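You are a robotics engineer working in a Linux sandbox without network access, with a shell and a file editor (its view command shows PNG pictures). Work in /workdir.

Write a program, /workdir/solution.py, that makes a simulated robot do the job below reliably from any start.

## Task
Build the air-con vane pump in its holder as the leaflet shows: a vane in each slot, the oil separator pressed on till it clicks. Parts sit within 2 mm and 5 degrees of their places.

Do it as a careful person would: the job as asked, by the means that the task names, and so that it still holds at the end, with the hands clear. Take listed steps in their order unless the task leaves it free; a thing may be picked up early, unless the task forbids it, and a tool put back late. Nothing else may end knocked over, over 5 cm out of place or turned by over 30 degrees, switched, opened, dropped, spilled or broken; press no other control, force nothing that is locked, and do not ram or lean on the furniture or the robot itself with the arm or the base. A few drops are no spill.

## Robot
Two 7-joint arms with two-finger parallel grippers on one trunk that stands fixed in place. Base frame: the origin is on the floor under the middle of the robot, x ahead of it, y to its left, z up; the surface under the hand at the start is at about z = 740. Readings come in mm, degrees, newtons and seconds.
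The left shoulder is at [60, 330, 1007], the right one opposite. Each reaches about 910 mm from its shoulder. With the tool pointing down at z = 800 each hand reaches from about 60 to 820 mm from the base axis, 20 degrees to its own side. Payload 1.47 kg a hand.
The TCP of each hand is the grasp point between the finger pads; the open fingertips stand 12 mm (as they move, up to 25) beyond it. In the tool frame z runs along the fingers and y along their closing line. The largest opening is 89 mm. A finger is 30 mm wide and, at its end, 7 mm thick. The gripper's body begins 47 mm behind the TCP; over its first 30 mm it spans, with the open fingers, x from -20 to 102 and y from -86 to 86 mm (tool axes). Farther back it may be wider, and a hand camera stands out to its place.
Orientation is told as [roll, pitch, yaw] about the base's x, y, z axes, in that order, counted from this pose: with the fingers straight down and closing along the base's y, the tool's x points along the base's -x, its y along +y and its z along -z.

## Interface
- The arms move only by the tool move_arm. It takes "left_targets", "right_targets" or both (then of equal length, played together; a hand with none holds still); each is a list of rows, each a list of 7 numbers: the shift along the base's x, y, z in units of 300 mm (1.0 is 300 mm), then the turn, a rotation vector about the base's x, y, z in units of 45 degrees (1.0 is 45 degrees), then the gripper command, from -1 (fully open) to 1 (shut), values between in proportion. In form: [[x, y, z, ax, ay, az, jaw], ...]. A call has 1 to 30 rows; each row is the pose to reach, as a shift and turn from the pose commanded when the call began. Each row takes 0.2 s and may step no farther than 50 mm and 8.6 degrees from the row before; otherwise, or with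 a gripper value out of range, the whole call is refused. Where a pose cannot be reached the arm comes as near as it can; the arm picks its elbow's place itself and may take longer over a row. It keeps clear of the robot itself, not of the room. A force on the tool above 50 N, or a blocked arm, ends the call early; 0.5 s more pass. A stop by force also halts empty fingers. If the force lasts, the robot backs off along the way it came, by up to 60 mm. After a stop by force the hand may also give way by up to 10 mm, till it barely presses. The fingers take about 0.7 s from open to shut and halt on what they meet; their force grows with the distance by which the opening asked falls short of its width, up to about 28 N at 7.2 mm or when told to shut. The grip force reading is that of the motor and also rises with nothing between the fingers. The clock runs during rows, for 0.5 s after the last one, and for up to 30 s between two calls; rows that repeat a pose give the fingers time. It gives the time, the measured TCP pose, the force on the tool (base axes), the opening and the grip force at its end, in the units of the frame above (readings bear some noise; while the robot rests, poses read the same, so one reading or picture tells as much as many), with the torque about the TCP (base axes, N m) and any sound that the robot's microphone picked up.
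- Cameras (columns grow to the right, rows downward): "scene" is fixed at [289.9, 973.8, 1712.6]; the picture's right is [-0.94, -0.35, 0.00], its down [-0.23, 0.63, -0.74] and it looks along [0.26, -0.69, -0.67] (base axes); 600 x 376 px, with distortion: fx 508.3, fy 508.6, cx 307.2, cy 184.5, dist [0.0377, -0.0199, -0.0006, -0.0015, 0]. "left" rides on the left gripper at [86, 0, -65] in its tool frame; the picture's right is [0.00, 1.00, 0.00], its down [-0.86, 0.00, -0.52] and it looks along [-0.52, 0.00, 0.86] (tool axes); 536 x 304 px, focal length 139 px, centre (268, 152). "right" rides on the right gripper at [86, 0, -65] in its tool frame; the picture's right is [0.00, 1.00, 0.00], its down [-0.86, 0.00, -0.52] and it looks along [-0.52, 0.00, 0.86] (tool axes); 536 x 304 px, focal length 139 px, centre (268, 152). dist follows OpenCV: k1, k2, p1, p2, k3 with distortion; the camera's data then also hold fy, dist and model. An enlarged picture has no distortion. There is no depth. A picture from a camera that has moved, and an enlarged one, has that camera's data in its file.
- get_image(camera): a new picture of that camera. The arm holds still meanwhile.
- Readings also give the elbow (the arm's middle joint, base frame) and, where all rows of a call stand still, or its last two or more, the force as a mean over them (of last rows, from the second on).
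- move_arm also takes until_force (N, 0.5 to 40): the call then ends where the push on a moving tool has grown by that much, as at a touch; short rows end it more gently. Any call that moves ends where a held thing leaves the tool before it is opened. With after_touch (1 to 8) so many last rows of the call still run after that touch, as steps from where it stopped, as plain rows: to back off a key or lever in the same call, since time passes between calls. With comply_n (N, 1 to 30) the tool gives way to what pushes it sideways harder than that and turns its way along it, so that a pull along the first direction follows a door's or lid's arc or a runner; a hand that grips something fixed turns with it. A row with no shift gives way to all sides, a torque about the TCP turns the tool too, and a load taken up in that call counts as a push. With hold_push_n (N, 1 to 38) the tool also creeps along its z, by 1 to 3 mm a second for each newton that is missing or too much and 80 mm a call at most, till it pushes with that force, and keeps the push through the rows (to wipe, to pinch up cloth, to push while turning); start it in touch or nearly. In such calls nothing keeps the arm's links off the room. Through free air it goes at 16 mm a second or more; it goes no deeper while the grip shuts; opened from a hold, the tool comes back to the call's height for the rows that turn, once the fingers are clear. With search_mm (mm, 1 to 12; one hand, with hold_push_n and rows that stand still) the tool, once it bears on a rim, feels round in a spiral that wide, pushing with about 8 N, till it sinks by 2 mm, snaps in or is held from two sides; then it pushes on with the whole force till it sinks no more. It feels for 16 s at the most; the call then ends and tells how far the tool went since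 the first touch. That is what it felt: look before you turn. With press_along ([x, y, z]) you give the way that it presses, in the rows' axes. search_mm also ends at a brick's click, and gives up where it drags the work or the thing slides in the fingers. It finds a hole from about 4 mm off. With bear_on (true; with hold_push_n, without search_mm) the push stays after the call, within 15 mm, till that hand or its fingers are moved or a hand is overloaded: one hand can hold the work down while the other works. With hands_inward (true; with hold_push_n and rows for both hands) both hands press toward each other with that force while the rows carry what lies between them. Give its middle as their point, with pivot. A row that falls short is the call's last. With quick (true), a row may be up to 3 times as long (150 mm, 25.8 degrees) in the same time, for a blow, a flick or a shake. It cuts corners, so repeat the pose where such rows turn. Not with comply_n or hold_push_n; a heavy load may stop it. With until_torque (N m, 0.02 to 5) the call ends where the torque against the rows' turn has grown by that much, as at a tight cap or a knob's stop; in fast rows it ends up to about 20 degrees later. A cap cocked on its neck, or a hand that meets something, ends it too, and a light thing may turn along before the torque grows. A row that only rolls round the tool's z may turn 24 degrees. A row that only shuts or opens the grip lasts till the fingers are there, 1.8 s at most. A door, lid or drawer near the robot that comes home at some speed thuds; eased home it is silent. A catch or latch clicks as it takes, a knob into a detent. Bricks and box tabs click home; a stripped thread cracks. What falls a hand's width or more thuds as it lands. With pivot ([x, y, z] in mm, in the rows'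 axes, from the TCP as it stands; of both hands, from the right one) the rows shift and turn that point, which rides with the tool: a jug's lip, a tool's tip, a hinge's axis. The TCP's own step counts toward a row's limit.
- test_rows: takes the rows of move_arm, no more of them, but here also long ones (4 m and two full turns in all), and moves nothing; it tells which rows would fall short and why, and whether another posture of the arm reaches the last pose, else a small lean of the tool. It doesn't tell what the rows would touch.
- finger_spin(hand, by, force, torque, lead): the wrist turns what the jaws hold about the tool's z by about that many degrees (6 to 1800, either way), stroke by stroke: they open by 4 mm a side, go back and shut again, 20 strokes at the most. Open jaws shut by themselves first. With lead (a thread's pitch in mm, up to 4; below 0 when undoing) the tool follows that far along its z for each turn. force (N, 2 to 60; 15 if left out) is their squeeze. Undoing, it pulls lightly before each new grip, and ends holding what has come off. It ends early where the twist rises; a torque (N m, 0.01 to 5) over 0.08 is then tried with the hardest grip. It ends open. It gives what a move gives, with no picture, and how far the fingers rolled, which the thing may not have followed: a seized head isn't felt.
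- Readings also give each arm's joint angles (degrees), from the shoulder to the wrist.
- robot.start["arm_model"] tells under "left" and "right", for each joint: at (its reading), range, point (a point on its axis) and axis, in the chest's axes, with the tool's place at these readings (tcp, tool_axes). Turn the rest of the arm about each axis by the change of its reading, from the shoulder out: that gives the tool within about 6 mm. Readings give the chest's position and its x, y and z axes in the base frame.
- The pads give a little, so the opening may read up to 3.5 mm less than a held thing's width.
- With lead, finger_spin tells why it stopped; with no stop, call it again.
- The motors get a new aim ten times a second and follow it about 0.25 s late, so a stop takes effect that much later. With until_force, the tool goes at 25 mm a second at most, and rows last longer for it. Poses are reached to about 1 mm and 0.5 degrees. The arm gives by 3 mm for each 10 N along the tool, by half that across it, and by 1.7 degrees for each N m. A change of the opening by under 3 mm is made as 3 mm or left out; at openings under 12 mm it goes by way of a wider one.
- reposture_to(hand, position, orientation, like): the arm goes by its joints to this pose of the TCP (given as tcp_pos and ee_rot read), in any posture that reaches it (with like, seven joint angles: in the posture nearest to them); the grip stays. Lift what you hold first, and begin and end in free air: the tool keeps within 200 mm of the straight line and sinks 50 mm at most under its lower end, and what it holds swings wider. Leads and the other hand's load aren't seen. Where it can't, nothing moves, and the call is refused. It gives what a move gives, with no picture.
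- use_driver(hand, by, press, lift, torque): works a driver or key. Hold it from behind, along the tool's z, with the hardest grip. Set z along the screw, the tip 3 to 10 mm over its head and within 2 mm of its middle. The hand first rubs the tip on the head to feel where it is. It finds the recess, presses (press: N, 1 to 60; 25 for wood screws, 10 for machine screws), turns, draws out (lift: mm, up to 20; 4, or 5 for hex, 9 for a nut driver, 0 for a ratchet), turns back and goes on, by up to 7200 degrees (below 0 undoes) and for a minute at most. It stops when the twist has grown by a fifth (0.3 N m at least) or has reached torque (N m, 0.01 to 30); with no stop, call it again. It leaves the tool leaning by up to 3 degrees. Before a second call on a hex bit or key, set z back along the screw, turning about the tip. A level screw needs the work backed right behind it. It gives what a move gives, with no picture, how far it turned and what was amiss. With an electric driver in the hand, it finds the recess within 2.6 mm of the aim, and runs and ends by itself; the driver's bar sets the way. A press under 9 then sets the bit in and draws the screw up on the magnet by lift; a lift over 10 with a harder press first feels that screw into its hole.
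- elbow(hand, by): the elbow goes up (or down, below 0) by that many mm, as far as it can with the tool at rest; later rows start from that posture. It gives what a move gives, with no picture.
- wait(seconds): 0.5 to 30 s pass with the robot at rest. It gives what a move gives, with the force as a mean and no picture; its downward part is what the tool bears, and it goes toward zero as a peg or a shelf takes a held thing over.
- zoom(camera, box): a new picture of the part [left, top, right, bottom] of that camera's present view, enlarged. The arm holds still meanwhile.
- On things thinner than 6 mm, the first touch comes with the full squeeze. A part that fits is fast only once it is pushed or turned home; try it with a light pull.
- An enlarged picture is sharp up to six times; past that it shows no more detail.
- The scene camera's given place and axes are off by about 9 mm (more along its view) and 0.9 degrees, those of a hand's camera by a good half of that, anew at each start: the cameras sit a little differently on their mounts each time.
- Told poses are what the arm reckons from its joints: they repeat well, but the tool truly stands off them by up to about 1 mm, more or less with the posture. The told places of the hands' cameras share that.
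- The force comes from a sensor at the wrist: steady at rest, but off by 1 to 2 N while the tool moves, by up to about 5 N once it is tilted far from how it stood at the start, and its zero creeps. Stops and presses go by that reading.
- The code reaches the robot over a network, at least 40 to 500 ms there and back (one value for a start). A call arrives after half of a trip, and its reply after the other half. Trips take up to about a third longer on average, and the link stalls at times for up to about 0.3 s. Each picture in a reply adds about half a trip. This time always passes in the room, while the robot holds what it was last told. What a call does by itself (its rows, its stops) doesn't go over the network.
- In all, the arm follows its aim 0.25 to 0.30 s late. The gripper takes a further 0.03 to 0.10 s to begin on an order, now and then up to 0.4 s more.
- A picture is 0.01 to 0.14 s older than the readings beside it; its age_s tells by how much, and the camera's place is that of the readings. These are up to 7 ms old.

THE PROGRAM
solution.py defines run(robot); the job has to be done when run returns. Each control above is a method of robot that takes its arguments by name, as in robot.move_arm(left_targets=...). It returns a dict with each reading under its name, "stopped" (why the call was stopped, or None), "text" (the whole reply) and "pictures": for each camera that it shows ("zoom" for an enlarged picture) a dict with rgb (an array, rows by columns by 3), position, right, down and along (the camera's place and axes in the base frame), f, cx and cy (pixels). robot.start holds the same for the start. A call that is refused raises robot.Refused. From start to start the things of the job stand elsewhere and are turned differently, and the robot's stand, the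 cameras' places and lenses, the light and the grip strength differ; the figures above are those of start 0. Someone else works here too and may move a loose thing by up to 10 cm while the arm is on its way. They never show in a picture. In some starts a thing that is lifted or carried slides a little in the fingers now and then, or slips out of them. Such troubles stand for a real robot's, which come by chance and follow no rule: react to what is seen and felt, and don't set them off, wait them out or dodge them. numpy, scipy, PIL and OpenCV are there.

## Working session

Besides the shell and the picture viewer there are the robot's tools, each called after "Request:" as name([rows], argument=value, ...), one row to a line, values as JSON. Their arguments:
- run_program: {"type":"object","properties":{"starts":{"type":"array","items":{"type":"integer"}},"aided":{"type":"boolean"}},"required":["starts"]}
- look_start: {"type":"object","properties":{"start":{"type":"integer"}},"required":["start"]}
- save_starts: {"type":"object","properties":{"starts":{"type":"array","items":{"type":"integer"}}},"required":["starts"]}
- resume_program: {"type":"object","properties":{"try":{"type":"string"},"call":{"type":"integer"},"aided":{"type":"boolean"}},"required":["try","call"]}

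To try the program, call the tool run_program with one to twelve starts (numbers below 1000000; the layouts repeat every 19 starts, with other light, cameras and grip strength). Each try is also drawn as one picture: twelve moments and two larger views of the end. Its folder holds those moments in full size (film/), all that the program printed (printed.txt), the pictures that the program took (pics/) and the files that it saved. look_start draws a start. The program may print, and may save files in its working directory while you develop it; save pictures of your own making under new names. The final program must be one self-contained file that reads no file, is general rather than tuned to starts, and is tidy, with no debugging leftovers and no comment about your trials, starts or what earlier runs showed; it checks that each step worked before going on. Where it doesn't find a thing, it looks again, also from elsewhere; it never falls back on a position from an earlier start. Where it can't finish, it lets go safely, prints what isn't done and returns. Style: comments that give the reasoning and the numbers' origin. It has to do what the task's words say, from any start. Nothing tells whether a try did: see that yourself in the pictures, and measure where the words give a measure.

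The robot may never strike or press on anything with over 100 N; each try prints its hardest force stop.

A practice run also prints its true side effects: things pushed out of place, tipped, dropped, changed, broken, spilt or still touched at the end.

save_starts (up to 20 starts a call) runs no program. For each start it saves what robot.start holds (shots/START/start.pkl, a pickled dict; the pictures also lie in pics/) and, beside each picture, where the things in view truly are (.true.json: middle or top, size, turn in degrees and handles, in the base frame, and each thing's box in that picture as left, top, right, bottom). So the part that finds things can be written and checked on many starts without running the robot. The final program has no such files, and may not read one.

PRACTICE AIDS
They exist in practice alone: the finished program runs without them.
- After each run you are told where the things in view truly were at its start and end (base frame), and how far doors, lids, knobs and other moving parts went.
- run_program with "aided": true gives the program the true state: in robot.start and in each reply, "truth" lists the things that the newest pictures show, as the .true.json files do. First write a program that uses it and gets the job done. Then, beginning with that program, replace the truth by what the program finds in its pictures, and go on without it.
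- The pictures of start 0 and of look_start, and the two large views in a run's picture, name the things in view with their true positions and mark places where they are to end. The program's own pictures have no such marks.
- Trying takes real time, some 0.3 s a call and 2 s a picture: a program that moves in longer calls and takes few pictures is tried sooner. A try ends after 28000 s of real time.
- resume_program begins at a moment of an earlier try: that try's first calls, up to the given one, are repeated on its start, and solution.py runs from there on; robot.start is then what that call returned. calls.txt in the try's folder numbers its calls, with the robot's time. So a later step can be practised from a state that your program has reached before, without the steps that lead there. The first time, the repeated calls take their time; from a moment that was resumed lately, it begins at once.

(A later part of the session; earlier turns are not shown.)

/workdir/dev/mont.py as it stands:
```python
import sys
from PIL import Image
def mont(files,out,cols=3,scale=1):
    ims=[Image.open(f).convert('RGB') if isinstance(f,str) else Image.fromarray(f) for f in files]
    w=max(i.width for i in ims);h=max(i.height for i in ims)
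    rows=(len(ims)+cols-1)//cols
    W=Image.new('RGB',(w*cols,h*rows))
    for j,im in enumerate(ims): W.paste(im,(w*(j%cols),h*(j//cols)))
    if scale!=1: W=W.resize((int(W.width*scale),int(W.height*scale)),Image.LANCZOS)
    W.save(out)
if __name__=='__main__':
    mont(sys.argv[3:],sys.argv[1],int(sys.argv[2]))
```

Request:
run_program(starts=[20,21,22,23,24,26,30,31,32,34,35,36])

```text
start 20: the program ran to its end; ended at 26 s after 15 calls; force stops 0; side effects: none; picture: runs/005_start20/film.png
truly, at the start (base frame, mm): dowel pin middle [627.0, 205.0, 779.0], turned -90.0 degrees; dowel pin middle [682.0, 205.0, 779.0], turned -90.0 degrees; oval-bore cylinder middle [735.0, 358.0, 770.0], turned 78.0 degrees; slotted rotor middle [844.0, 243.0, 799.0], turned 30.0 degrees; sliding vane middle [647.0, -10.0, 770.0], turned -90.0 degrees; sliding vane middle [647.0, -48.0, 770.0], turned -90.0 degrees; sliding vane middle [647.0, -86.0, 770.0], turned -90.0 degrees; sliding vane middle [647.0, -124.0, 770.0], turned -90.0 degrees; sliding vane middle [647.0, -162.0, 770.0], turned -90.0 degrees; compressor rear plate middle [819.0, -8.0, 765.0], turned -149.0 degrees; oil separator middle [614.0, -252.0, 758.0], turned 45.0 degrees; compressor front head middle [697.0, 90.0, 776.0], turned -90.0 degrees
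truly, at the end (base frame, mm): dowel pin middle [627.0, 205.0, 779.0], turned -90.0 degrees; dowel pin middle [682.0, 205.0, 779.0], turned -90.0 degrees; oval-bore cylinder middle [735.0, 358.0, 770.0], turned 78.0 degrees; slotted rotor middle [844.0, 243.0, 799.0], turned 30.0 degrees; sliding vane middle [647.0, -10.0, 770.0], turned -90.0 degrees; sliding vane middle [647.0, -48.0, 770.0], turned -90.0 degrees; sliding vane middle [647.0, -86.0, 770.0], turned -90.0 degrees; sliding vane middle [647.0, -124.0, 770.0], turned -90.0 degrees; sliding vane middle [647.0, -162.0, 770.0], turned -90.0 degrees; compressor rear plate middle [819.0, -8.0, 765.0], turned -149.0 degrees; oil separator middle [614.0, -252.0, 758.0], turned 45.0 degrees
right False [ 400.2 -237.9 1057.5] [  43.5  -27.2  -22.4  125.8  -10.2   79.7 -130.1] 40 243 to 40 N
chest position: [-0.0, -0.0, 1007.2]
chest axes: [[1.0, 0.0, 0.0], [0.0, 1.0, 0.0], [0.0, 0.0, 1.0]]
stops so far: 1
stopped in row 6 (right hand): the arm was blocked (forearm on something outside); the commanded pose is now the measured one
left True [ 559.7   19.2 1030.5] [ 38.7  23.2  -9.1  76.3   3.7  80.9 -60.3] 122 69 
left True [ 599.7  229.8 1030.3] [ 23.1  14.5 -14.7  88.8   3.9  77.3 -82.1] 100 103 
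left True [ 329.5  399.8 1050. ] [ 16.2 -43.5 -21.2 136.9 -14.4  84.9 -88.2] 75 295 
right True [ 559.3  -19.2 1029.8] [ 43.9  23.6 -16.1  76.4   6.5  81.  -61.8] 122 69 
right True [ 600.  -229.8 1029.7] [ 31.9  15.4 -25.2  88.8   6.7  77.4 -83.9] 101 104 
right False [ 376.4 -369.3 1045.4] [ 21.6 -34.6 -21.4 132.8 -12.7  80.  -84.4] 83 275 o 30 N
chest position: [-0.0, -0.0, 1007.2]
chest axes: [[1.0, 0.0, 0.0], [0.0, 1.0, 0.0], [0.0, 0.0, 1.0]]
stops so far: 2
stopped in row 10 (right hand): the arm was blocked (forearm on something outside); the commanded pose is now the measured one

start 21: the program ran to its end; ended at 23 s after 15 calls; force stops 0; side effects: none; picture: runs/005_start21/film.png
truly, at the start (base frame, mm): dowel pin middle [527.0, 205.0, 779.0], turned -90.0 degrees; dowel pin middle [582.0, 205.0, 779.0], turned -90.0 degrees; oval-bore cylinder middle [469.0, 128.0, 768.0], turned 27.0 degrees; slotted rotor middle [747.0, 177.0, 799.0], turned -129.0 degrees; sliding vane middle [547.0, -10.0, 770.0], turned -90.0 degrees; sliding vane middle [547.0, -48.0, 770.0], turned -90.0 degrees; sliding vane middle [547.0, -86.0, 770.0], turned -90.0 degrees; sliding vane middle [547.0, -124.0, 770.0], turned -90.0 degrees; sliding vane middle [547.0, -162.0, 770.0], turned -90.0 degrees; compressor rear plate middle [474.0, -192.0, 763.0], turned 173.0 degrees; oil separator middle [666.0, -200.0, 765.0], turned 28.0 degrees; compressor front head middle [597.0, 90.0, 776.0], turned -90.0 degrees; red work board middle [627.0, 90.0, 766.0], turned -90.0 degrees
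truly, at the end (base frame, mm): dowel pin middle [527.0, 205.0, 779.0], turned -90.0 degrees; dowel pin middle [582.0, 205.0, 779.0], turned -90.0 degrees; oval-bore cylinder middle [469.0, 128.0, 768.0], turned 27.0 degrees; slotted rotor middle [747.0, 177.0, 799.0], turned -129.0 degrees; sliding vane middle [547.0, -10.0, 770.0], turned -90.0 degrees; sliding vane middle [547.0, -48.0, 770.0], turned -90.0 degrees; sliding vane middle [547.0, -86.0, 770.0], turned -90.0 degrees; sliding vane middle [547.0, -124.0, 770.0], turned -90.0 degrees; sliding vane middle [547.0, -162.0, 770.0], turned -90.0 degrees; compressor rear plate middle [474.0, -192.0, 763.0], turned 173.0 degrees; oil separator middle [666.0, -200.0, 765.0], turned 28.0 degrees
right False [ 402.2 -233.2 1056. ] [  48.9  -27.6  -26.3  125.5  -12.    79.7 -131.6] 37 242 t on something, up to 17 N
chest position: [0.2, 0.4, 1007.0]
chest axes: [[1.0, 0.0, -0.0001], [0.0, 1.0, -0.0003], [0.0001, 0.0003, 1.0]]
stops so far: 1
stopped in row 6 (right hand): the arm was blocked; the commanded pose is now the measured one
left True [ 559.9   20.1 1029.5] [ 40.6  23.1 -11.5  76.8   4.3  80.6 -60.6] 122 70 
left True [ 599.4  230.6 1030.5] [ 25.1  14.4 -17.   89.2   4.1  77.  -82.2] 101 105 
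left True [ 329.2  400.1 1049.9] [ 18.4 -44.1 -22.5 136.8 -15.5  85.3 -86.9] 76 295 
right True [ 560.8  -20.4 1030.5] [ 47.7  24.2 -21.5  76.2   8.6  81.3 -63.1] 122 69 
right True [ 600.7 -231.4 1030.5] [ 35.6  15.9 -29.8  88.7   8.   77.5 -84.9] 100 104 
right False [ 413.5 -346.4 1042.2] [ 33.9 -28.8 -29.  127.9 -14.3  78.1 -79.4] 87 253 mething, up to 21 N
chest position: [0.3, 0.7, 1007.0]
chest axes: [[1.0, -0.0001, -0.0002], [0.0001, 1.0, -0.0006], [0.0002, 0.0006, 1.0]]
stops so far: 2
stopped in row 8 (right hand): the arm was blocked; the commanded pose is now the measured one

start 22: the program ran to its end; ended at 29 s after 15 calls; force stops 0; side effects: none; picture: runs/005_start22/film.png
truly, at the start (base frame, mm): dowel pin middle [577.0, 155.0, 779.0], turned -90.0 degrees; dowel pin middle [632.0, 155.0, 779.0], turned -90.0 degrees; oval-bore cylinder middle [647.0, 245.0, 770.0], turned 168.0 degrees; slotted rotor middle [782.0, 142.0, 799.0], turned -144.0 degrees; sliding vane middle [597.0, -60.0, 770.0], turned -90.0 degrees; sliding vane middle [597.0, -98.0, 770.0], turned -90.0 degrees; sliding vane middle [597.0, -136.0, 770.0], turned -90.0 degrees; sliding vane middle [597.0, -174.0, 770.0], turned -90.0 degrees; sliding vane middle [597.0, -212.0, 770.0], turned -90.0 degrees; compressor rear plate middle [524.0, -123.0, 764.0], turned -167.0 degrees; oil separator middle [617.0, -275.0, 758.0], turned -50.0 degrees; compressor front head middle [647.0, 40.0, 776.0], turned -90.0 degrees; red work board middle [677.0, 40.0, 766.0], turned -90.0 degrees
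truly, at the end (base frame, mm): dowel pin middle [577.0, 155.0, 779.0], turned -90.0 degrees; dowel pin middle [632.0, 155.0, 779.0], turned -90.0 degrees; oval-bore cylinder middle [647.0, 245.0, 770.0], turned 168.0 degrees; slotted rotor middle [782.0, 142.0, 799.0], turned -144.0 degrees; sliding vane middle [597.0, -60.0, 770.0], turned -90.0 degrees; sliding vane middle [597.0, -98.0, 770.0], turned -90.0 degrees; sliding vane middle [597.0, -136.0, 770.0], turned -90.0 degrees; sliding vane middle [597.0, -174.0, 770.0], turned -90.0 degrees; sliding vane middle [597.0, -212.0, 770.0], turned -90.0 degrees; compressor rear plate middle [524.0, -123.0, 764.0], turned -167.0 degrees; oil separator middle [617.0, -275.0, 758.0], turned -50.0 degrees
right True [ 329.6 -400.6 1050.2] [ 26.4 -46.7 -27.6 136.4 -19.5  87.1 -82.2] 75 295 
left True [ 559.8   19.5 1029.9] [ 35.8  23.   -5.2  76.5   2.   80.7 -59.4] 122 69 
left True [ 600.1  230.  1029.9] [ 20.   14.4 -11.   88.8   2.8  77.2 -81.6] 100 104 
left True [ 330.1  400.2 1050.5] [ 12.9 -42.7 -19.  136.9 -12.9  84.3 -90.1] 75 295 
right True [ 560.   -19.7 1030. ] [ 41.3  23.2 -12.6  76.7   5.   80.7 -61.2] 122 69 
right True [ 599.6 -230.  1029.6] [ 29.   14.9 -21.8  89.1   5.8  77.1 -83.5] 100 104 
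right True [ 329.7 -399.9 1049.6] [ 19.7 -44.5 -23.4 136.9 -16.1  85.4 -86.1] 75 295

start 23: the program ran to its end; ended at 25 s after 15 calls; force stops 0; side effects: none; picture: runs/005_start23/film.png
truly, at the start (base frame, mm): dowel pin middle [627.0, 205.0, 779.0], turned -90.0 degrees; dowel pin middle [682.0, 205.0, 779.0], turned -90.0 degrees; oval-bore cylinder middle [556.0, 34.0, 766.0], turned -137.0 degrees; slotted rotor middle [564.0, 267.0, 787.0], turned -141.0 degrees; sliding vane middle [647.0, -10.0, 770.0], turned -90.0 degrees; sliding vane middle [647.0, -48.0, 770.0], turned -90.0 degrees; sliding vane middle [647.0, -86.0, 770.0], turned -90.0 degrees; sliding vane middle [647.0, -124.0, 770.0], turned -90.0 degrees; sliding vane middle [647.0, -162.0, 770.0], turned -90.0 degrees; compressor rear plate middle [730.0, -77.0, 765.0], turned -66.0 degrees; oil separator middle [645.0, -212.0, 758.0], turned -56.0 degrees; compressor front head middle [697.0, 90.0, 776.0], turned -90.0 degrees; red work board middle [727.0, 90.0, 766.0], turned -90.0 degrees
truly, at the end (base frame, mm): dowel pin middle [627.0, 205.0, 779.0], turned -90.0 degrees; dowel pin middle [682.0, 205.0, 779.0], turned -90.0 degrees; oval-bore cylinder middle [556.0, 34.0, 766.0], turned -137.0 degrees; slotted rotor middle [564.0, 267.0, 787.0], turned -141.0 degrees; sliding vane middle [647.0, -10.0, 770.0], turned -90.0 degrees; sliding vane middle [647.0, -48.0, 770.0], turned -90.0 degrees; sliding vane middle [647.0, -86.0, 770.0], turned -90.0 degrees; sliding vane middle [647.0, -124.0, 770.0], turned -90.0 degrees; sliding vane middle [647.0, -162.0, 770.0], turned -90.0 degrees; compressor rear plate middle [730.0, -77.0, 765.0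], turned -66.0 degrees; oil separator middle [645.0, -212.0, 758.0], turned -56.0 degrees
right False [ 359.2 -180.1 1092.8] [  53.3  -29.8  -19.6  122.1   -9.6   86.3 -130.5] 39 227 t position: [0.2, 0.2, 1007.1]
chest axes: [[1.0, 0.0, -0.0002], [0.0, 1.0, -0.0004], [0.0002, 0.0004, 1.0]]
stops so far: 1
stopped in row 5 (right hand): the arm was blocked (forearm on something outside); the commanded pose is now the measured one
left True [ 560.2   20.4 1029.5] [ 48.9  24.3 -23.1  76.5   9.6  81.2 -63.7] 122 70 
left True [ 600.   229.8 1030.3] [ 36.4  16.1 -30.7  88.6   8.5  77.8 -85. ] 101 103 
left True [ 329.   399.7 1050.3] [ 27.7 -47.2 -28.1 136.4 -20.1  87.4 -81.3] 75 295 
right True [ 560.2  -20.1 1030.6] [ 46.4  24.1 -19.8  76.1   8.1  81.4 -62.8] 122 69 
right True [ 600.  -231.  1030.5] [ 34.   15.8 -27.9  88.5   7.5  77.8 -84.5] 100 103 
right False [ 401.1 -353.1 1043.3] [ 27.1 -30.  -24.1 129.7 -12.5  78.4 -82.1] 86 261 ition: [0.0, -0.2, 1007.1]
chest axes: [[1.0, 0.0, 0.0], [0.0, 1.0, 0.0], [0.0, 0.0, 1.0]]
hardest press of base, trunk or arm so far: 33 N
stops so far: 2
stopped in row 9 (right hand): the arm was blocked; the commanded pose is now the measured one

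start 24: the program ran to its end; ended at 30 s after 15 calls; force stops 0; side effects: none; picture: runs/005_start24/film.png
truly, at the start (base frame, mm): dowel pin middle [577.0, 105.0, 779.0], turned -90.0 degrees; dowel pin middle [632.0, 105.0, 779.0], turned -90.0 degrees; oval-bore cylinder middle [776.0, 234.0, 770.0], turned 91.0 degrees; slotted rotor middle [510.0, 83.0, 787.0], turned 116.0 degrees; sliding vane middle [597.0, -110.0, 770.0], turned -90.0 degrees; sliding vane middle [597.0, -148.0, 770.0], turned -90.0 degrees; sliding vane middle [597.0, -186.0, 770.0], turned -90.0 degrees; sliding vane middle [597.0, -224.0, 770.0], turned -90.0 degrees; sliding vane middle [597.0, -262.0, 770.0], turned -90.0 degrees; compressor rear plate middle [546.0, -341.0, 753.0], turned -73.0 degrees; oil separator middle [552.0, -210.0, 770.0], turned 132.0 degrees; compressor front head middle [647.0, -10.0, 776.0], turned -90.0 degrees; red work board middle [677.0, -10.0, 766.0], turned -90.0 degrees
truly, at the end (base frame, mm): dowel pin middle [577.0, 105.0, 779.0], turned -90.0 degrees; dowel pin middle [632.0, 105.0, 779.0], turned -90.0 degrees; oval-bore cylinder middle [776.0, 234.0, 770.0], turned 91.0 degrees; slotted rotor middle [510.0, 83.0, 787.0], turned 116.0 degrees; sliding vane middle [597.0, -110.0, 770.0], turned -90.0 degrees; sliding vane middle [597.0, -148.0, 770.0], turned -90.0 degrees; sliding vane middle [597.0, -186.0, 770.0], turned -90.0 degrees; sliding vane middle [597.0, -224.0, 770.0], turned -90.0 degrees; sliding vane middle [597.0, -262.0, 770.0], turned -90.0 degrees; compressor rear plate middle [546.0, -341.0, 753.0], turned -73.0 degrees; oil separator middle [552.0, -210.0, 770.0], turned 132.0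 degrees
right False [ 351.4 -363.8 1044.4] [ 55.7 -54.8 -39.7 134.4 -31.5  92.3 -80.3] 64 292  on something, up to 24 N
chest position: [0.1, 0.1, 1007.0]
chest axes: [[1.0, 0.0, -0.0001], [0.0, 1.0, -0.0002], [0.0001, 0.0002, 1.0]]
stops so far: 1
stopped in row 12 (right hand): the arm was blocked; the commanded pose is now the measured one
left True [ 560.    20.2 1030.1] [ 35.4  22.7  -4.9  76.8   1.9  80.4 -59.3] 122 70 
left True [ 599.8  230.3 1030.1] [ 19.6  14.2 -10.7  89.    2.8  77.  -81.4] 100 104 
left True [ 329.4  400.1 1050.1] [ 12.7 -42.9 -18.9 137.1 -12.7  84.2 -90.1] 75 296 
right True [ 560.6  -20.3 1030.5] [ 65.6  30.5 -48.8  75.3  22.7  84.3 -71.7] 121 68 
right True [ 600.7 -229.6 1029.3] [ 55.3  22.5 -55.9  87.9  18.9  79.9 -92.3] 100 103 
right True [ 331.  -399.5 1049.6] [ 43.7 -54.4 -36.2 135.3 -28.7  92.8 -71.3] 75 295

start 26: the program ran to its end; ended at 25 s after 15 calls; force stops 0; side effects: none; picture: runs/005_start26/film.png
truly, at the start (base frame, mm): dowel pin middle [527.0, 55.0, 779.0], turned -90.0 degrees; dowel pin middle [582.0, 55.0, 779.0], turned -90.0 degrees; oval-bore cylinder middle [547.0, 187.0, 770.0], turned -144.0 degrees; slotted rotor middle [613.0, -179.0, 799.0], turned 48.0 degrees; sliding vane middle [547.0, -160.0, 770.0], turned -90.0 degrees; sliding vane middle [547.0, -198.0, 770.0], turned -90.0 degrees; sliding vane middle [547.0, -236.0, 770.0], turned -90.0 degrees; sliding vane middle [547.0, -274.0, 770.0], turned -90.0 degrees; sliding vane middle [547.0, -312.0, 770.0], turned -90.0 degrees; compressor rear plate middle [588.0, -397.0, 753.0], turned -133.0 degrees; oil separator middle [715.0, -216.0, 770.0], turned -88.0 degrees; compressor front head middle [597.0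, -60.0, 776.0], turned -90.0 degrees; red work board middle [627.0, -60.0, 766.0], turned -90.0 degrees
truly, at the end (base frame, mm): oval-bore cylinder middle [547.0, 187.0, 770.0], turned -144.0 degrees; slotted rotor middle [613.0, -179.0, 799.0], turned 48.0 degrees; sliding vane middle [547.0, -160.0, 770.0], turned -90.0 degrees; sliding vane middle [547.0, -198.0, 770.0], turned -90.0 degrees; sliding vane middle [547.0, -236.0, 770.0], turned -90.0 degrees; sliding vane middle [547.0, -274.0, 770.0], turned -90.0 degrees; sliding vane middle [547.0, -312.0, 770.0], turned -90.0 degrees; compressor rear plate middle [588.0, -397.0, 753.0], turned -133.0 degrees; oil separator middle [715.0, -216.0, 770.0], turned -88.0 degrees
right True [ 330.3 -399.8 1049.9] [ 44.4 -55.1 -36.4 135.3 -29.3  93.3 -70. ] 76 295 
left True [ 560.3   20.2 1029.5] [ 35.   23.   -4.4  76.5   1.9  80.8 -59.5] 122 69 
left True [ 600.1  229.8 1029.8] [ 19.2  14.4 -10.3  88.7   2.8  77.3 -81.6] 100 103 
left True [ 329.6  400.  1049.6] [ 12.2 -42.5 -18.6 137.  -12.4  84.2 -90.7] 75 295 
right True [ 560.3  -19.6 1029.9] [ 60.6  27.6 -40.   76.   17.2  82.5 -68.1] 122 69 
right True [ 599.3 -230.4 1029.8] [ 49.8  19.1 -47.5  88.9  14.1  78.3 -88.8] 101 105 
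right True [ 329.9 -399.7 1049.1] [ 38.  -51.8 -33.5 136.  -25.9  90.5 -74.4] 76 296

start 30: the program ran to its end; ended at 28 s after 15 calls; force stops 0; side effects: none; picture: runs/005_start30/film.png
truly, at the start (base frame, mm): dowel pin middle [577.0, 155.0, 779.0], turned -90.0 degrees; dowel pin middle [632.0, 155.0, 779.0], turned -90.0 degrees; oval-bore cylinder middle [536.0, 260.0, 770.0], turned 117.0 degrees; slotted rotor middle [790.0, 264.0, 799.0], turned 145.0 degrees; sliding vane middle [597.0, -60.0, 770.0], turned -90.0 degrees; sliding vane middle [597.0, -98.0, 770.0], turned -90.0 degrees; sliding vane middle [597.0, -136.0, 770.0], turned -90.0 degrees; sliding vane middle [597.0, -174.0, 770.0], turned -90.0 degrees; sliding vane middle [597.0, -212.0, 770.0], turned -90.0 degrees; compressor rear plate middle [678.0, -246.0, 763.0], turned -123.0 degrees; oil separator middle [541.0, 44.0, 770.0], turned 111.0 degrees; compressor front head middle [647.0, 40.0, 776.0], turned -90.0 degrees
truly, at the end (base frame, mm): dowel pin middle [577.0, 155.0, 779.0], turned -90.0 degrees; dowel pin middle [632.0, 155.0, 779.0], turned -90.0 degrees; oval-bore cylinder middle [536.0, 260.0, 770.0], turned 117.0 degrees; slotted rotor middle [790.0, 264.0, 799.0], turned 145.0 degrees; sliding vane middle [597.0, -60.0, 770.0], turned -90.0 degrees; sliding vane middle [597.0, -98.0, 770.0], turned -90.0 degrees; sliding vane middle [597.0, -136.0, 770.0], turned -90.0 degrees; sliding vane middle [597.0, -174.0, 770.0], turned -90.0 degrees; sliding vane middle [597.0, -212.0, 770.0], turned -90.0 degrees; compressor rear plate middle [678.0, -246.0, 763.0], turned -123.0 degrees; oil separator middle [541.0, 44.0, 770.0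], turned 111.0 degrees
right False [ 399.2 -240.  1051.8] [  70.6  -36.9  -41.4  126.2  -23.8   83.5 -122.4] 34 249 t position: [0.2, 0.5, 1006.9]
chest axes: [[1.0, 0.0, -0.0003], [0.0, 1.0, -0.0004], [0.0003, 0.0004, 1.0]]
stops so far: 1
stopped in row 5 (right hand): the arm was blocked (forearm on something outside); the commanded pose is now the measured one
left True [ 560.5   19.9 1029.8] [ 38.2  23.3  -8.5  76.1   3.4  81.1 -60.3] 122 69 
left True [ 599.7  230.2 1030. ] [ 22.6  14.6 -14.1  88.8   3.5  77.3 -82.1] 100 104 
left True [ 329.7  399.5 1050.2] [ 15.7 -43.2 -20.6 136.8 -14.1  84.9 -88.5] 75 295 
right True [ 560.2  -21.  1029.7] [ 65.2  29.6 -47.5  76.1  21.6  83.5 -71.1] 122 70 
right True [ 599.9 -231.8 1029.8] [ 53.4  20.9 -53.   88.6  17.1  79.  -91.2] 100 104 
right False [ 413.6 -346.1 1041.9] [ 53.3 -36.5 -42.3 127.4 -24.2  81.7 -70. ] 87 255 ion: [0.0, 0.5, 1006.9]
chest axes: [[1.0, -0.0001, -0.0002], [0.0001, 1.0, -0.0005], [0.0002, 0.0005, 1.0]]
stops so far: 2
stopped in row 8 (right hand): the arm was blocked (forearm on something outside); the commanded pose is now the measured one

start 31: the program ran to its end; ended at 24 s after 15 calls; force stops 0; side effects: none; picture: runs/005_start31/film.png
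truly, at the start (base frame, mm): dowel pin middle [527.0, 155.0, 779.0], turned -90.0 degrees; dowel pin middle [582.0, 155.0, 779.0], turned -90.0 degrees; oval-bore cylinder middle [461.0, 64.0, 767.0], turned -60.0 degrees; slotted rotor middle [733.0, 204.0, 799.0], turned -131.0 degrees; sliding vane middle [547.0, -60.0, 770.0], turned -90.0 degrees; sliding vane middle [547.0, -98.0, 770.0], turned -90.0 degrees; sliding vane middle [547.0, -136.0, 770.0], turned -90.0 degrees; sliding vane middle [547.0, -174.0, 770.0], turned -90.0 degrees; sliding vane middle [547.0, -212.0, 770.0], turned -90.0 degrees; compressor rear plate middle [472.0, -130.0, 764.0], turned 17.0 degrees; oil separator middle [647.0, 138.0, 770.0], turned 167.0 degrees; compressor front head middle [597.0, 40.0, 776.0], turned -90.0 degrees; red work board middle [627.0, 40.0, 766.0], turned -90.0 degrees
truly, at the end (base frame, mm): dowel pin middle [527.0, 155.0, 779.0], turned -90.0 degrees; dowel pin middle [582.0, 155.0, 779.0], turned -90.0 degrees; oval-bore cylinder middle [461.0, 64.0, 767.0], turned -60.0 degrees; slotted rotor middle [733.0, 204.0, 799.0], turned -131.0 degrees; sliding vane middle [547.0, -60.0, 770.0], turned -90.0 degrees; sliding vane middle [547.0, -98.0, 770.0], turned -90.0 degrees; sliding vane middle [547.0, -136.0, 770.0], turned -90.0 degrees; sliding vane middle [547.0, -174.0, 770.0], turned -90.0 degrees; sliding vane middle [547.0, -212.0, 770.0], turned -90.0 degrees; compressor rear plate middle [472.0, -130.0, 764.0], turned 17.0 degrees; oil separator middle [647.0, 138.0, 770.0], turned 167.0 degrees
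right False [ 399.3 -241.7 1049.9] [  69.7  -36.9  -41.1  126.7  -23.7   83.  -119.7] 37 251 t position: [0.2, 0.4, 1006.8]
chest axes: [[1.0, 0.0, -0.0002], [0.0, 1.0, -0.0004], [0.0002, 0.0004, 1.0]]
stops so far: 1
stopped in row 6 (right hand): the arm was blocked (forearm on something outside); the commanded pose is now the measured one
left True [ 560.    20.1 1030.6] [ 44.5  23.9 -17.2  76.    7.   81.4 -62.4] 122 68 
left True [ 599.7  230.3 1030. ] [ 32.2  15.4 -25.6  88.8   6.8  77.5 -84.2] 100 104 
left True [ 329.3  399.9 1049.9] [ 22.8 -45.4 -25.3 136.7 -17.7  86.2 -84.4] 75 295 
right True [ 560.6  -20.3 1030.8] [ 64.5  29.6 -46.7  75.5  21.4  83.9 -70.6] 122 68 
right True [ 599.8 -230.4 1029.1] [ 54.   21.5 -53.9  88.3  17.7  79.5 -91.4] 100 104 
right False [ 413.4 -346.6 1042.1] [ 53.3 -36.5 -42.5 127.3 -24.   81.8 -70. ] 87 254 mething, up to 24 N
chest position: [0.1, 0.5, 1006.8]
chest axes: [[1.0, -0.0001, -0.0002], [0.0001, 1.0, -0.0006], [0.0002, 0.0006, 1.0]]
stops so far: 2
stopped in row 8 (right hand): the arm was blocked; the commanded pose is now the measured one

start 32: the program ran to its end; ended at 24 s after 15 calls; force stops 0; side effects: none; picture: runs/005_start32/film.png
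truly, at the start (base frame, mm): dowel pin middle [527.0, 205.0, 779.0], turned -90.0 degrees; dowel pin middle [582.0, 205.0, 779.0], turned -90.0 degrees; oval-bore cylinder middle [460.0, 308.0, 767.0], turned 160.0 degrees; slotted rotor middle [687.0, 137.0, 799.0], turned 74.0 degrees; sliding vane middle [547.0, -10.0, 770.0], turned -90.0 degrees; sliding vane middle [547.0, -48.0, 770.0], turned -90.0 degrees; sliding vane middle [547.0, -86.0, 770.0], turned -90.0 degrees; sliding vane middle [547.0, -124.0, 770.0], turned -90.0 degrees; sliding vane middle [547.0, -162.0, 770.0], turned -90.0 degrees; compressor rear plate middle [633.0, -141.0, 765.0], turned -97.0 degrees; oil separator middle [400.0, -103.0, 758.0], turned -58.0 degrees; compressor front head middle [597.0, 90.0, 776.0], turned -90.0 degrees; red work board middle [627.0, 90.0, 766.0], turned -90.0 degrees
truly, at the end (base frame, mm): dowel pin middle [527.0, 205.0, 779.0], turned -90.0 degrees; dowel pin middle [582.0, 205.0, 779.0], turned -90.0 degrees; oval-bore cylinder middle [460.0, 308.0, 767.0], turned 160.0 degrees; slotted rotor middle [687.0, 137.0, 799.0], turned 74.0 degrees; sliding vane middle [547.0, -10.0, 770.0], turned -90.0 degrees; sliding vane middle [547.0, -48.0, 770.0], turned -90.0 degrees; sliding vane middle [547.0, -86.0, 770.0], turned -90.0 degrees; sliding vane middle [547.0, -124.0, 770.0], turned -90.0 degrees; sliding vane middle [547.0, -162.0, 770.0], turned -90.0 degrees; compressor rear plate middle [633.0, -141.0, 765.0], turned -97.0 degrees; oil separator middle [400.0, -103.0, 758.0], turned -58.0 degrees
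right False [ 348.8 -233.1 1085.1] [  37.4  -34.8  -13.3  127.7   -7.5   86.5 -125.8] 46 251  on something, up to 15 N
chest position: [-0.0, 0.4, 1006.7]
chest axes: [[1.0, 0.0, -0.0002], [0.0, 1.0, -0.0003], [0.0002, 0.0003, 1.0]]
stops so far: 1
stopped in row 6 (right hand): the arm was blocked; the commanded pose is now the measured one
left True [ 560.4   20.4 1030. ] [ 57.2  26.4 -35.   76.1  14.8  82.1 -67.2] 122 69 
left True [ 599.7  230.6 1030.4] [ 45.3  17.8 -41.8  88.7  12.   78.1 -87.8] 100 104 
left True [ 329.6  400.1 1049.5] [ 34.  -49.8 -31.6 136.2 -23.7  89.2 -77.4] 75 296 
right True [ 560.4  -19.4 1030.1] [ 37.1  22.9  -6.8  76.6   2.2  80.5 -60. ] 122 69 
right True [ 599.6 -230.1 1030.7] [ 21.4  14.  -12.6  89.4   2.8  76.7 -82. ] 100 105 
right True [ 329.6 -399.6 1050.3] [ 14.2 -43.5 -19.6 137.3 -13.7  84.2 -89.6] 75 297

start 34: the program ran to its end; ended at 25 s after 15 calls; force stops 0; side effects: none; picture: runs/005_start34/film.png
truly, at the start (base frame, mm): dowel pin middle [577.0, 105.0, 779.0], turned -90.0 degrees; dowel pin middle [632.0, 105.0, 779.0], turned -90.0 degrees; oval-bore cylinder middle [492.0, 170.0, 765.0], turned -14.0 degrees; slotted rotor middle [773.0, -143.0, 799.0], turned -107.0 degrees; sliding vane middle [597.0, -110.0, 770.0], turned -90.0 degrees; sliding vane middle [597.0, -148.0, 770.0], turned -90.0 degrees; sliding vane middle [597.0, -186.0, 770.0], turned -90.0 degrees; sliding vane middle [597.0, -224.0, 770.0], turned -90.0 degrees; sliding vane middle [597.0, -262.0, 770.0], turned -90.0 degrees; compressor rear plate middle [733.0, -303.0, 762.0], turned 26.0 degrees; oil separator middle [480.0, -179.0, 758.0], turned -18.0 degrees; compressor front head middle [647.0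, -10.0, 776.0], turned -90.0 degrees; red work board middle [677.0, -10.0, 766.0], turned -90.0 degrees
truly, at the end (base frame, mm): dowel pin middle [632.0, 105.0, 779.0], turned -90.0 degrees; oval-bore cylinder middle [492.0, 170.0, 765.0], turned -14.0 degrees; slotted rotor middle [773.0, -143.0, 799.0], turned -107.0 degrees; sliding vane middle [597.0, -110.0, 770.0], turned -90.0 degrees; sliding vane middle [597.0, -148.0, 770.0], turned -90.0 degrees; sliding vane middle [597.0, -186.0, 770.0], turned -90.0 degrees; sliding vane middle [597.0, -224.0, 770.0], turned -90.0 degrees; sliding vane middle [597.0, -262.0, 770.0], turned -90.0 degrees; compressor rear plate middle [733.0, -303.0, 762.0], turned 26.0 degrees; oil separator middle [480.0, -179.0, 758.0], turned -18.0 degrees
right False [ 403.8 -312.4 1036.1] [  73.4  -48.5  -48.8  128.3  -34.8   88.6 -113. ] 33 265 sition: [0.2, 0.0, 1007.2]
chest axes: [[1.0, 0.0, 0.0], [0.0, 1.0, 0.0], [0.0, 0.0, 1.0]]
hardest press of base, trunk or arm so far: 39 N
stops so far: 1
stopped in row 7 (right hand): the arm was blocked; the commanded pose is now the measured one
left True [ 560.6   20.  1029.5] [ 34.4  23.2  -3.5  76.1   1.4  81.  -58.8] 122 69 
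left True [ 599.6  230.2 1029.5] [ 18.5  14.3  -9.4  88.9   2.3  77.2 -81. ] 101 104 
left True [ 329.5  400.4 1050. ] [ 11.6 -42.4 -18.1 137.1 -12.3  84.2 -90.6] 76 295 
right True [ 560.3  -20.1 1029.7] [ 71.6  34.8 -59.6  75.1  29.3  86.3 -75.2] 122 69 
right True [ 600.5 -230.1 1030.5] [ 62.2  27.6 -67.1  87.6  25.4  81.8 -96.1] 101 103 
right True [ 330.1 -399.6 1050.4] [ 123.2   47.4 -151.8  136.4   20.3   87.3 -127.6] 76 295

start 35: the program ran to its end; ended at 23 s after 15 calls; force stops 0; side effects: none; picture: runs/005_start35/film.png
truly, at the start (base frame, mm): dowel pin middle [527.0, 205.0, 779.0], turned -90.0 degrees; dowel pin middle [582.0, 205.0, 779.0], turned -90.0 degrees; oval-bore cylinder middle [497.0, 341.0, 770.0], turned -151.0 degrees; slotted rotor middle [494.0, -12.0, 799.0], turned 91.0 degrees; sliding vane middle [547.0, -10.0, 770.0], turned -90.0 degrees; sliding vane middle [547.0, -48.0, 770.0], turned -90.0 degrees; sliding vane middle [547.0, -86.0, 770.0], turned -90.0 degrees; sliding vane middle [547.0, -124.0, 770.0], turned -90.0 degrees; sliding vane middle [547.0, -162.0, 770.0], turned -90.0 degrees; compressor rear plate middle [465.0, -181.0, 763.0], turned 14.0 degrees; oil separator middle [654.0, -41.0, 770.0], turned 170.0 degrees; compressor front head middle [597.0, 90.0, 776.0], turned -90.0 degrees; red work board middle [627.0, 90.0, 766.0], turned -90.0 degrees
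truly, at the end (base frame, mm): dowel pin middle [527.0, 205.0, 779.0], turned -90.0 degrees; dowel pin middle [582.0, 205.0, 779.0], turned -90.0 degrees; oval-bore cylinder middle [497.0, 341.0, 770.0], turned -151.0 degrees; slotted rotor middle [494.0, -12.0, 799.0], turned 91.0 degrees; sliding vane middle [547.0, -10.0, 770.0], turned -90.0 degrees; sliding vane middle [547.0, -48.0, 770.0], turned -90.0 degrees; sliding vane middle [547.0, -86.0, 770.0], turned -90.0 degrees; sliding vane middle [547.0, -124.0, 770.0], turned -90.0 degrees; sliding vane middle [547.0, -162.0, 770.0], turned -90.0 degrees; compressor rear plate middle [465.0, -181.0, 763.0], turned 14.0 degrees; oil separator middle [654.0, -41.0, 770.0], turned 170.0 degrees
right False [ 361.5 -203.3 1084.7] [  46.2  -31.1  -17.2  124.8   -8.7   85.1 -118.5] 52 239 t on something, up to 20 N
chest position: [0.1, 0.2, 1007.0]
chest axes: [[1.0, 0.0, -0.0002], [0.0, 1.0, -0.0003], [0.0002, 0.0003, 1.0]]
stops so far: 1
stopped in row 7 (right hand): the arm was blocked; the commanded pose is now the measured one
left True [ 560.4   19.9 1030. ] [ 71.   34.1 -58.4  75.2  28.6  85.9 -74.7] 122 69 
left True [ 599.7  230.8 1030.2] [ 60.9  26.1 -64.7  87.9  23.8  81.2 -95.4] 100 104 
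left True [ 329.4  399.7 1049.7] [ 49.2 -58.3 -38.2 135.  -31.9  95.7 -66.9] 75 296 
right True [ 559.8  -20.  1029.7] [ 43.1  23.2 -14.9  76.9   5.7  80.6 -61.8] 122 70 
right True [ 600.2 -230.2 1031.1] [ 27.8  14.7 -20.2  89.    5.1  77.1 -83.2] 100 104 
right False [ 367.1 -372.5 1044.4] [ 20.5 -36.5 -20.8 134.2 -13.   80.6 -85.4] 82 282 [[1.0, 0.0, 0.0], [0.0, 1.0, -0.0001], [0.0, 0.0001, 1.0]]
hardest press of base, trunk or arm so far: 56 N
stops so far: 2
stopped in row 10 (right hand): the arm was blocked (forearm on something outside); the commanded pose is now the measured one

start 36: the program ran to its end; ended at 26 s after 15 calls; force stops 0; side effects: none; picture: runs/005_start36/film.png
truly, at the start (base frame, mm): oval-bore cylinder middle [566.0, 341.0, 770.0], turned 66.0 degrees; slotted rotor middle [648.0, 186.0, 799.0], turned -11.0 degrees; sliding vane middle [547.0, -10.0, 770.0], turned -90.0 degrees; sliding vane middle [547.0, -48.0, 770.0], turned -90.0 degrees; sliding vane middle [547.0, -86.0, 770.0], turned -90.0 degrees; sliding vane middle [547.0, -124.0, 770.0], turned -90.0 degrees; sliding vane middle [547.0, -162.0, 770.0], turned -90.0 degrees; compressor rear plate middle [648.0, -195.0, 763.0], turned 52.0 degrees; oil separator middle [401.0, 48.0, 757.0], turned 149.0 degrees; compressor front head middle [597.0, 90.0, 776.0], turned -90.0 degrees; red work board middle [627.0, 90.0, 766.0], turned -90.0 degrees
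truly, at the end (base frame, mm): oval-bore cylinder middle [566.0, 341.0, 770.0], turned 66.0 degrees; slotted rotor middle [648.0, 186.0, 799.0], turned -11.0 degrees; sliding vane middle [547.0, -10.0, 770.0], turned -90.0 degrees; sliding vane middle [547.0, -48.0, 770.0], turned -90.0 degrees; sliding vane middle [547.0, -86.0, 770.0], turned -90.0 degrees; sliding vane middle [547.0, -124.0, 770.0], turned -90.0 degrees; sliding vane middle [547.0, -162.0, 770.0], turned -90.0 degrees; compressor rear plate middle [648.0, -195.0, 763.0], turned 52.0 degrees; oil separator middle [401.0, 48.0, 757.0], turned 149.0 degrees
right True [ 329.9 -400.8 1049.4] [  9.8 -41.9 -17.1 137.  -11.3  83.9 -91.8] 75 295 
left True [ 560.2   19.3 1029.6] [ 68.   31.5 -52.2  75.7  24.4  84.3 -72.3] 122 69 
left True [ 599.7  230.4 1030.5] [ 57.7  23.  -59.   88.5  20.   79.7 -92.9] 100 105 
left True [ 330.   399.8 1049.4] [ 46.  -56.4 -37.  135.4 -30.3  93.9 -69.1] 75 297 
right True [ 559.7  -19.6 1029.7] [ 27.9  23.1   5.2  76.4  -1.9  80.9 -57.1] 122 69 
right True [ 600.2 -230.8 1030.2] [ 11.4  14.2  -1.2  88.7   0.4  77.3 -79.9] 100 103 
right True [ 330.1 -400.7 1049.8] [  1.7 -40.6 -11.5 137.2  -7.6  83.  -96.2] 75 295
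```

```bash
cd /workdir; cat > dev/fk.py <<'EOF'
import pickle,numpy as np,cv2
np.set_printoptions(precision=1,suppress=True,linewidth=200)
def rot(v): return cv2.Rodrigues(np.radians(np.asarray(v,float)))[0]
M=pickle.load(open('/workdir/shots/0/start.pkl','rb'))['arm_model']
def fk(side,q):
    m=M[side];R=np.eye(3);t=np.zeros(3);pts=[];ax=[]
    for p,a,q0,qq in zip(m['point'],m['axis'],m['at'],q):
        p=R@np.array(p)+t;a=R@np.array(a);pts.append(p+[0,0,1007]);ax.append(a)
        r=rot(a*(qq-q0));R=r@R;t=r@(t-p)+p
    return np.array(pts),np.array(ax),R@np.array(m['tcp'])+t+[0,0,1007]
EOF
cd dev; python3 -c "
from fk import *
import re,glob,json
for d in sorted(glob.glob('../runs/005_*')):
    n=int(d.split('start')[1]);s=pickle.load(open(f'../shots/{n%19}/start.pkl','rb'))
    pin=[t for c in ('scene','left','right') for t in json.load(open(f'../shots/{n%19}/pics/000_{c}.true.json'))['things'] if 'vane' in t['name']]
    hy=max(t['centre'][1] for t in pin)+100
    o=f'{n} heady {hy} start elbow {s[\"right_elbow\"]}'
    for l in open(d+'/printed.txt'):
        m=re.match(r'right (\w+) \[(.*?)\] \[(.*?)\]',l)
        if m and (m[1]=='False' or float(m[2].split()[0])<400):
            P,A,t=fk('right',[float(x) for x in m[3].split()]);o+=f' | {m[1]} {P[3]} ax{A[3]}'
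    print(o)
"; python3 -c "
import pickle
from mont import mont
mont([e['pic']['rgb'] for n in (20,23,26,32) for e in pickle.load(open(f'../runs/005_start{n}/log.pkl','rb'))],'a.png',4,0.9)"
```

```text
20 heady 90.0 start elbow [44.0, -382.0, 1300.0] | False [   7.9 -407.  1289.8] ax[-0.4  0.9  0.2] | False [ -50.2 -394.3 1276. ] ax[-0.1  1.   0.2]
21 heady 90.0 start elbow [36.9, -414.2, 1291.9] | False [  15.7 -416.2 1288.5] ax[-0.4  0.9  0.2] | False [  -9.6 -407.4 1285.9] ax[-0.1  1.   0.2]
22 heady 40.0 start elbow [90.1, -417.1, 1290.0] | True [ -91.6 -432.4 1241.8] ax[-0.1  0.9  0.3] | True [ -94.  -407.3 1249.8] ax[-0.   1.   0.3]
23 heady 90.0 start elbow [37.9, -408.1, 1292.9] | False [  12.8 -422.9 1285.9] ax[-0.6  0.8  0.2] | False [ -23.7 -396.9 1284.7] ax[-0.1  1.   0.2]
24 heady -10.0 start elbow [27.9, -420.1, 1288.8] | False [ -34.1 -527.5 1208.9] ax[-0.4  0.7  0.5] | True [ -73. -500. 1212.] ax[-0.3  0.8  0.5]
26 heady -60.0 start elbow [49.1, -503.0, 1249.0] | True [ -72.6 -503.5 1209.3] ax[-0.3  0.8  0.5] | True [ -82.3 -477.9 1222.6] ax[-0.2  0.9  0.4]
30 heady 40.0 start elbow [82.0, -447.0, 1279.9] | False [  44.8 -477.8 1265. ] ax[-0.5  0.7  0.4] | False [   2.8 -465.9 1265.6] ax[-0.3  0.9  0.4]
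31 heady 40.0 start elbow [75.0, -458.0, 1275.1] | False [  42.3 -477.3 1265.1] ax[-0.5  0.8  0.4] | False [   2.9 -466.  1265.6] ax[-0.3  0.9  0.4]
32 heady 90.0 start elbow [89.1, -416.1, 1291.1] | False [ -32.2 -415.7 1276.8] ax[-0.4  0.9  0.1] | True [ -96.4 -387.8 1253.6] ax[0.  1.  0.2]
34 heady -10.0 start elbow [75.0, -234.1, 1287.9] | False [  41.7 -529.7 1227. ] ax[-0.5  0.7  0.6] | True [ -20.2 -162.2 1239.4] ax[ 0.6  0.8 -0.3]
35 heady 90.0 start elbow [49.0, -375.9, 1301.1] | False [  -3.8 -419.  1283.8] ax[-0.5  0.8  0.2] | False [ -59.8 -394.7 1271.7] ax[-0.1  1.   0.2]
36 heady 90.0 start elbow [43.0, -380.9, 1300.0] | True [ -93.4 -372.2 1258.6] ax[0.1 1.  0.2] | True [ -91.2 -345.  1263. ] ax[0.1 1.  0.1]
```

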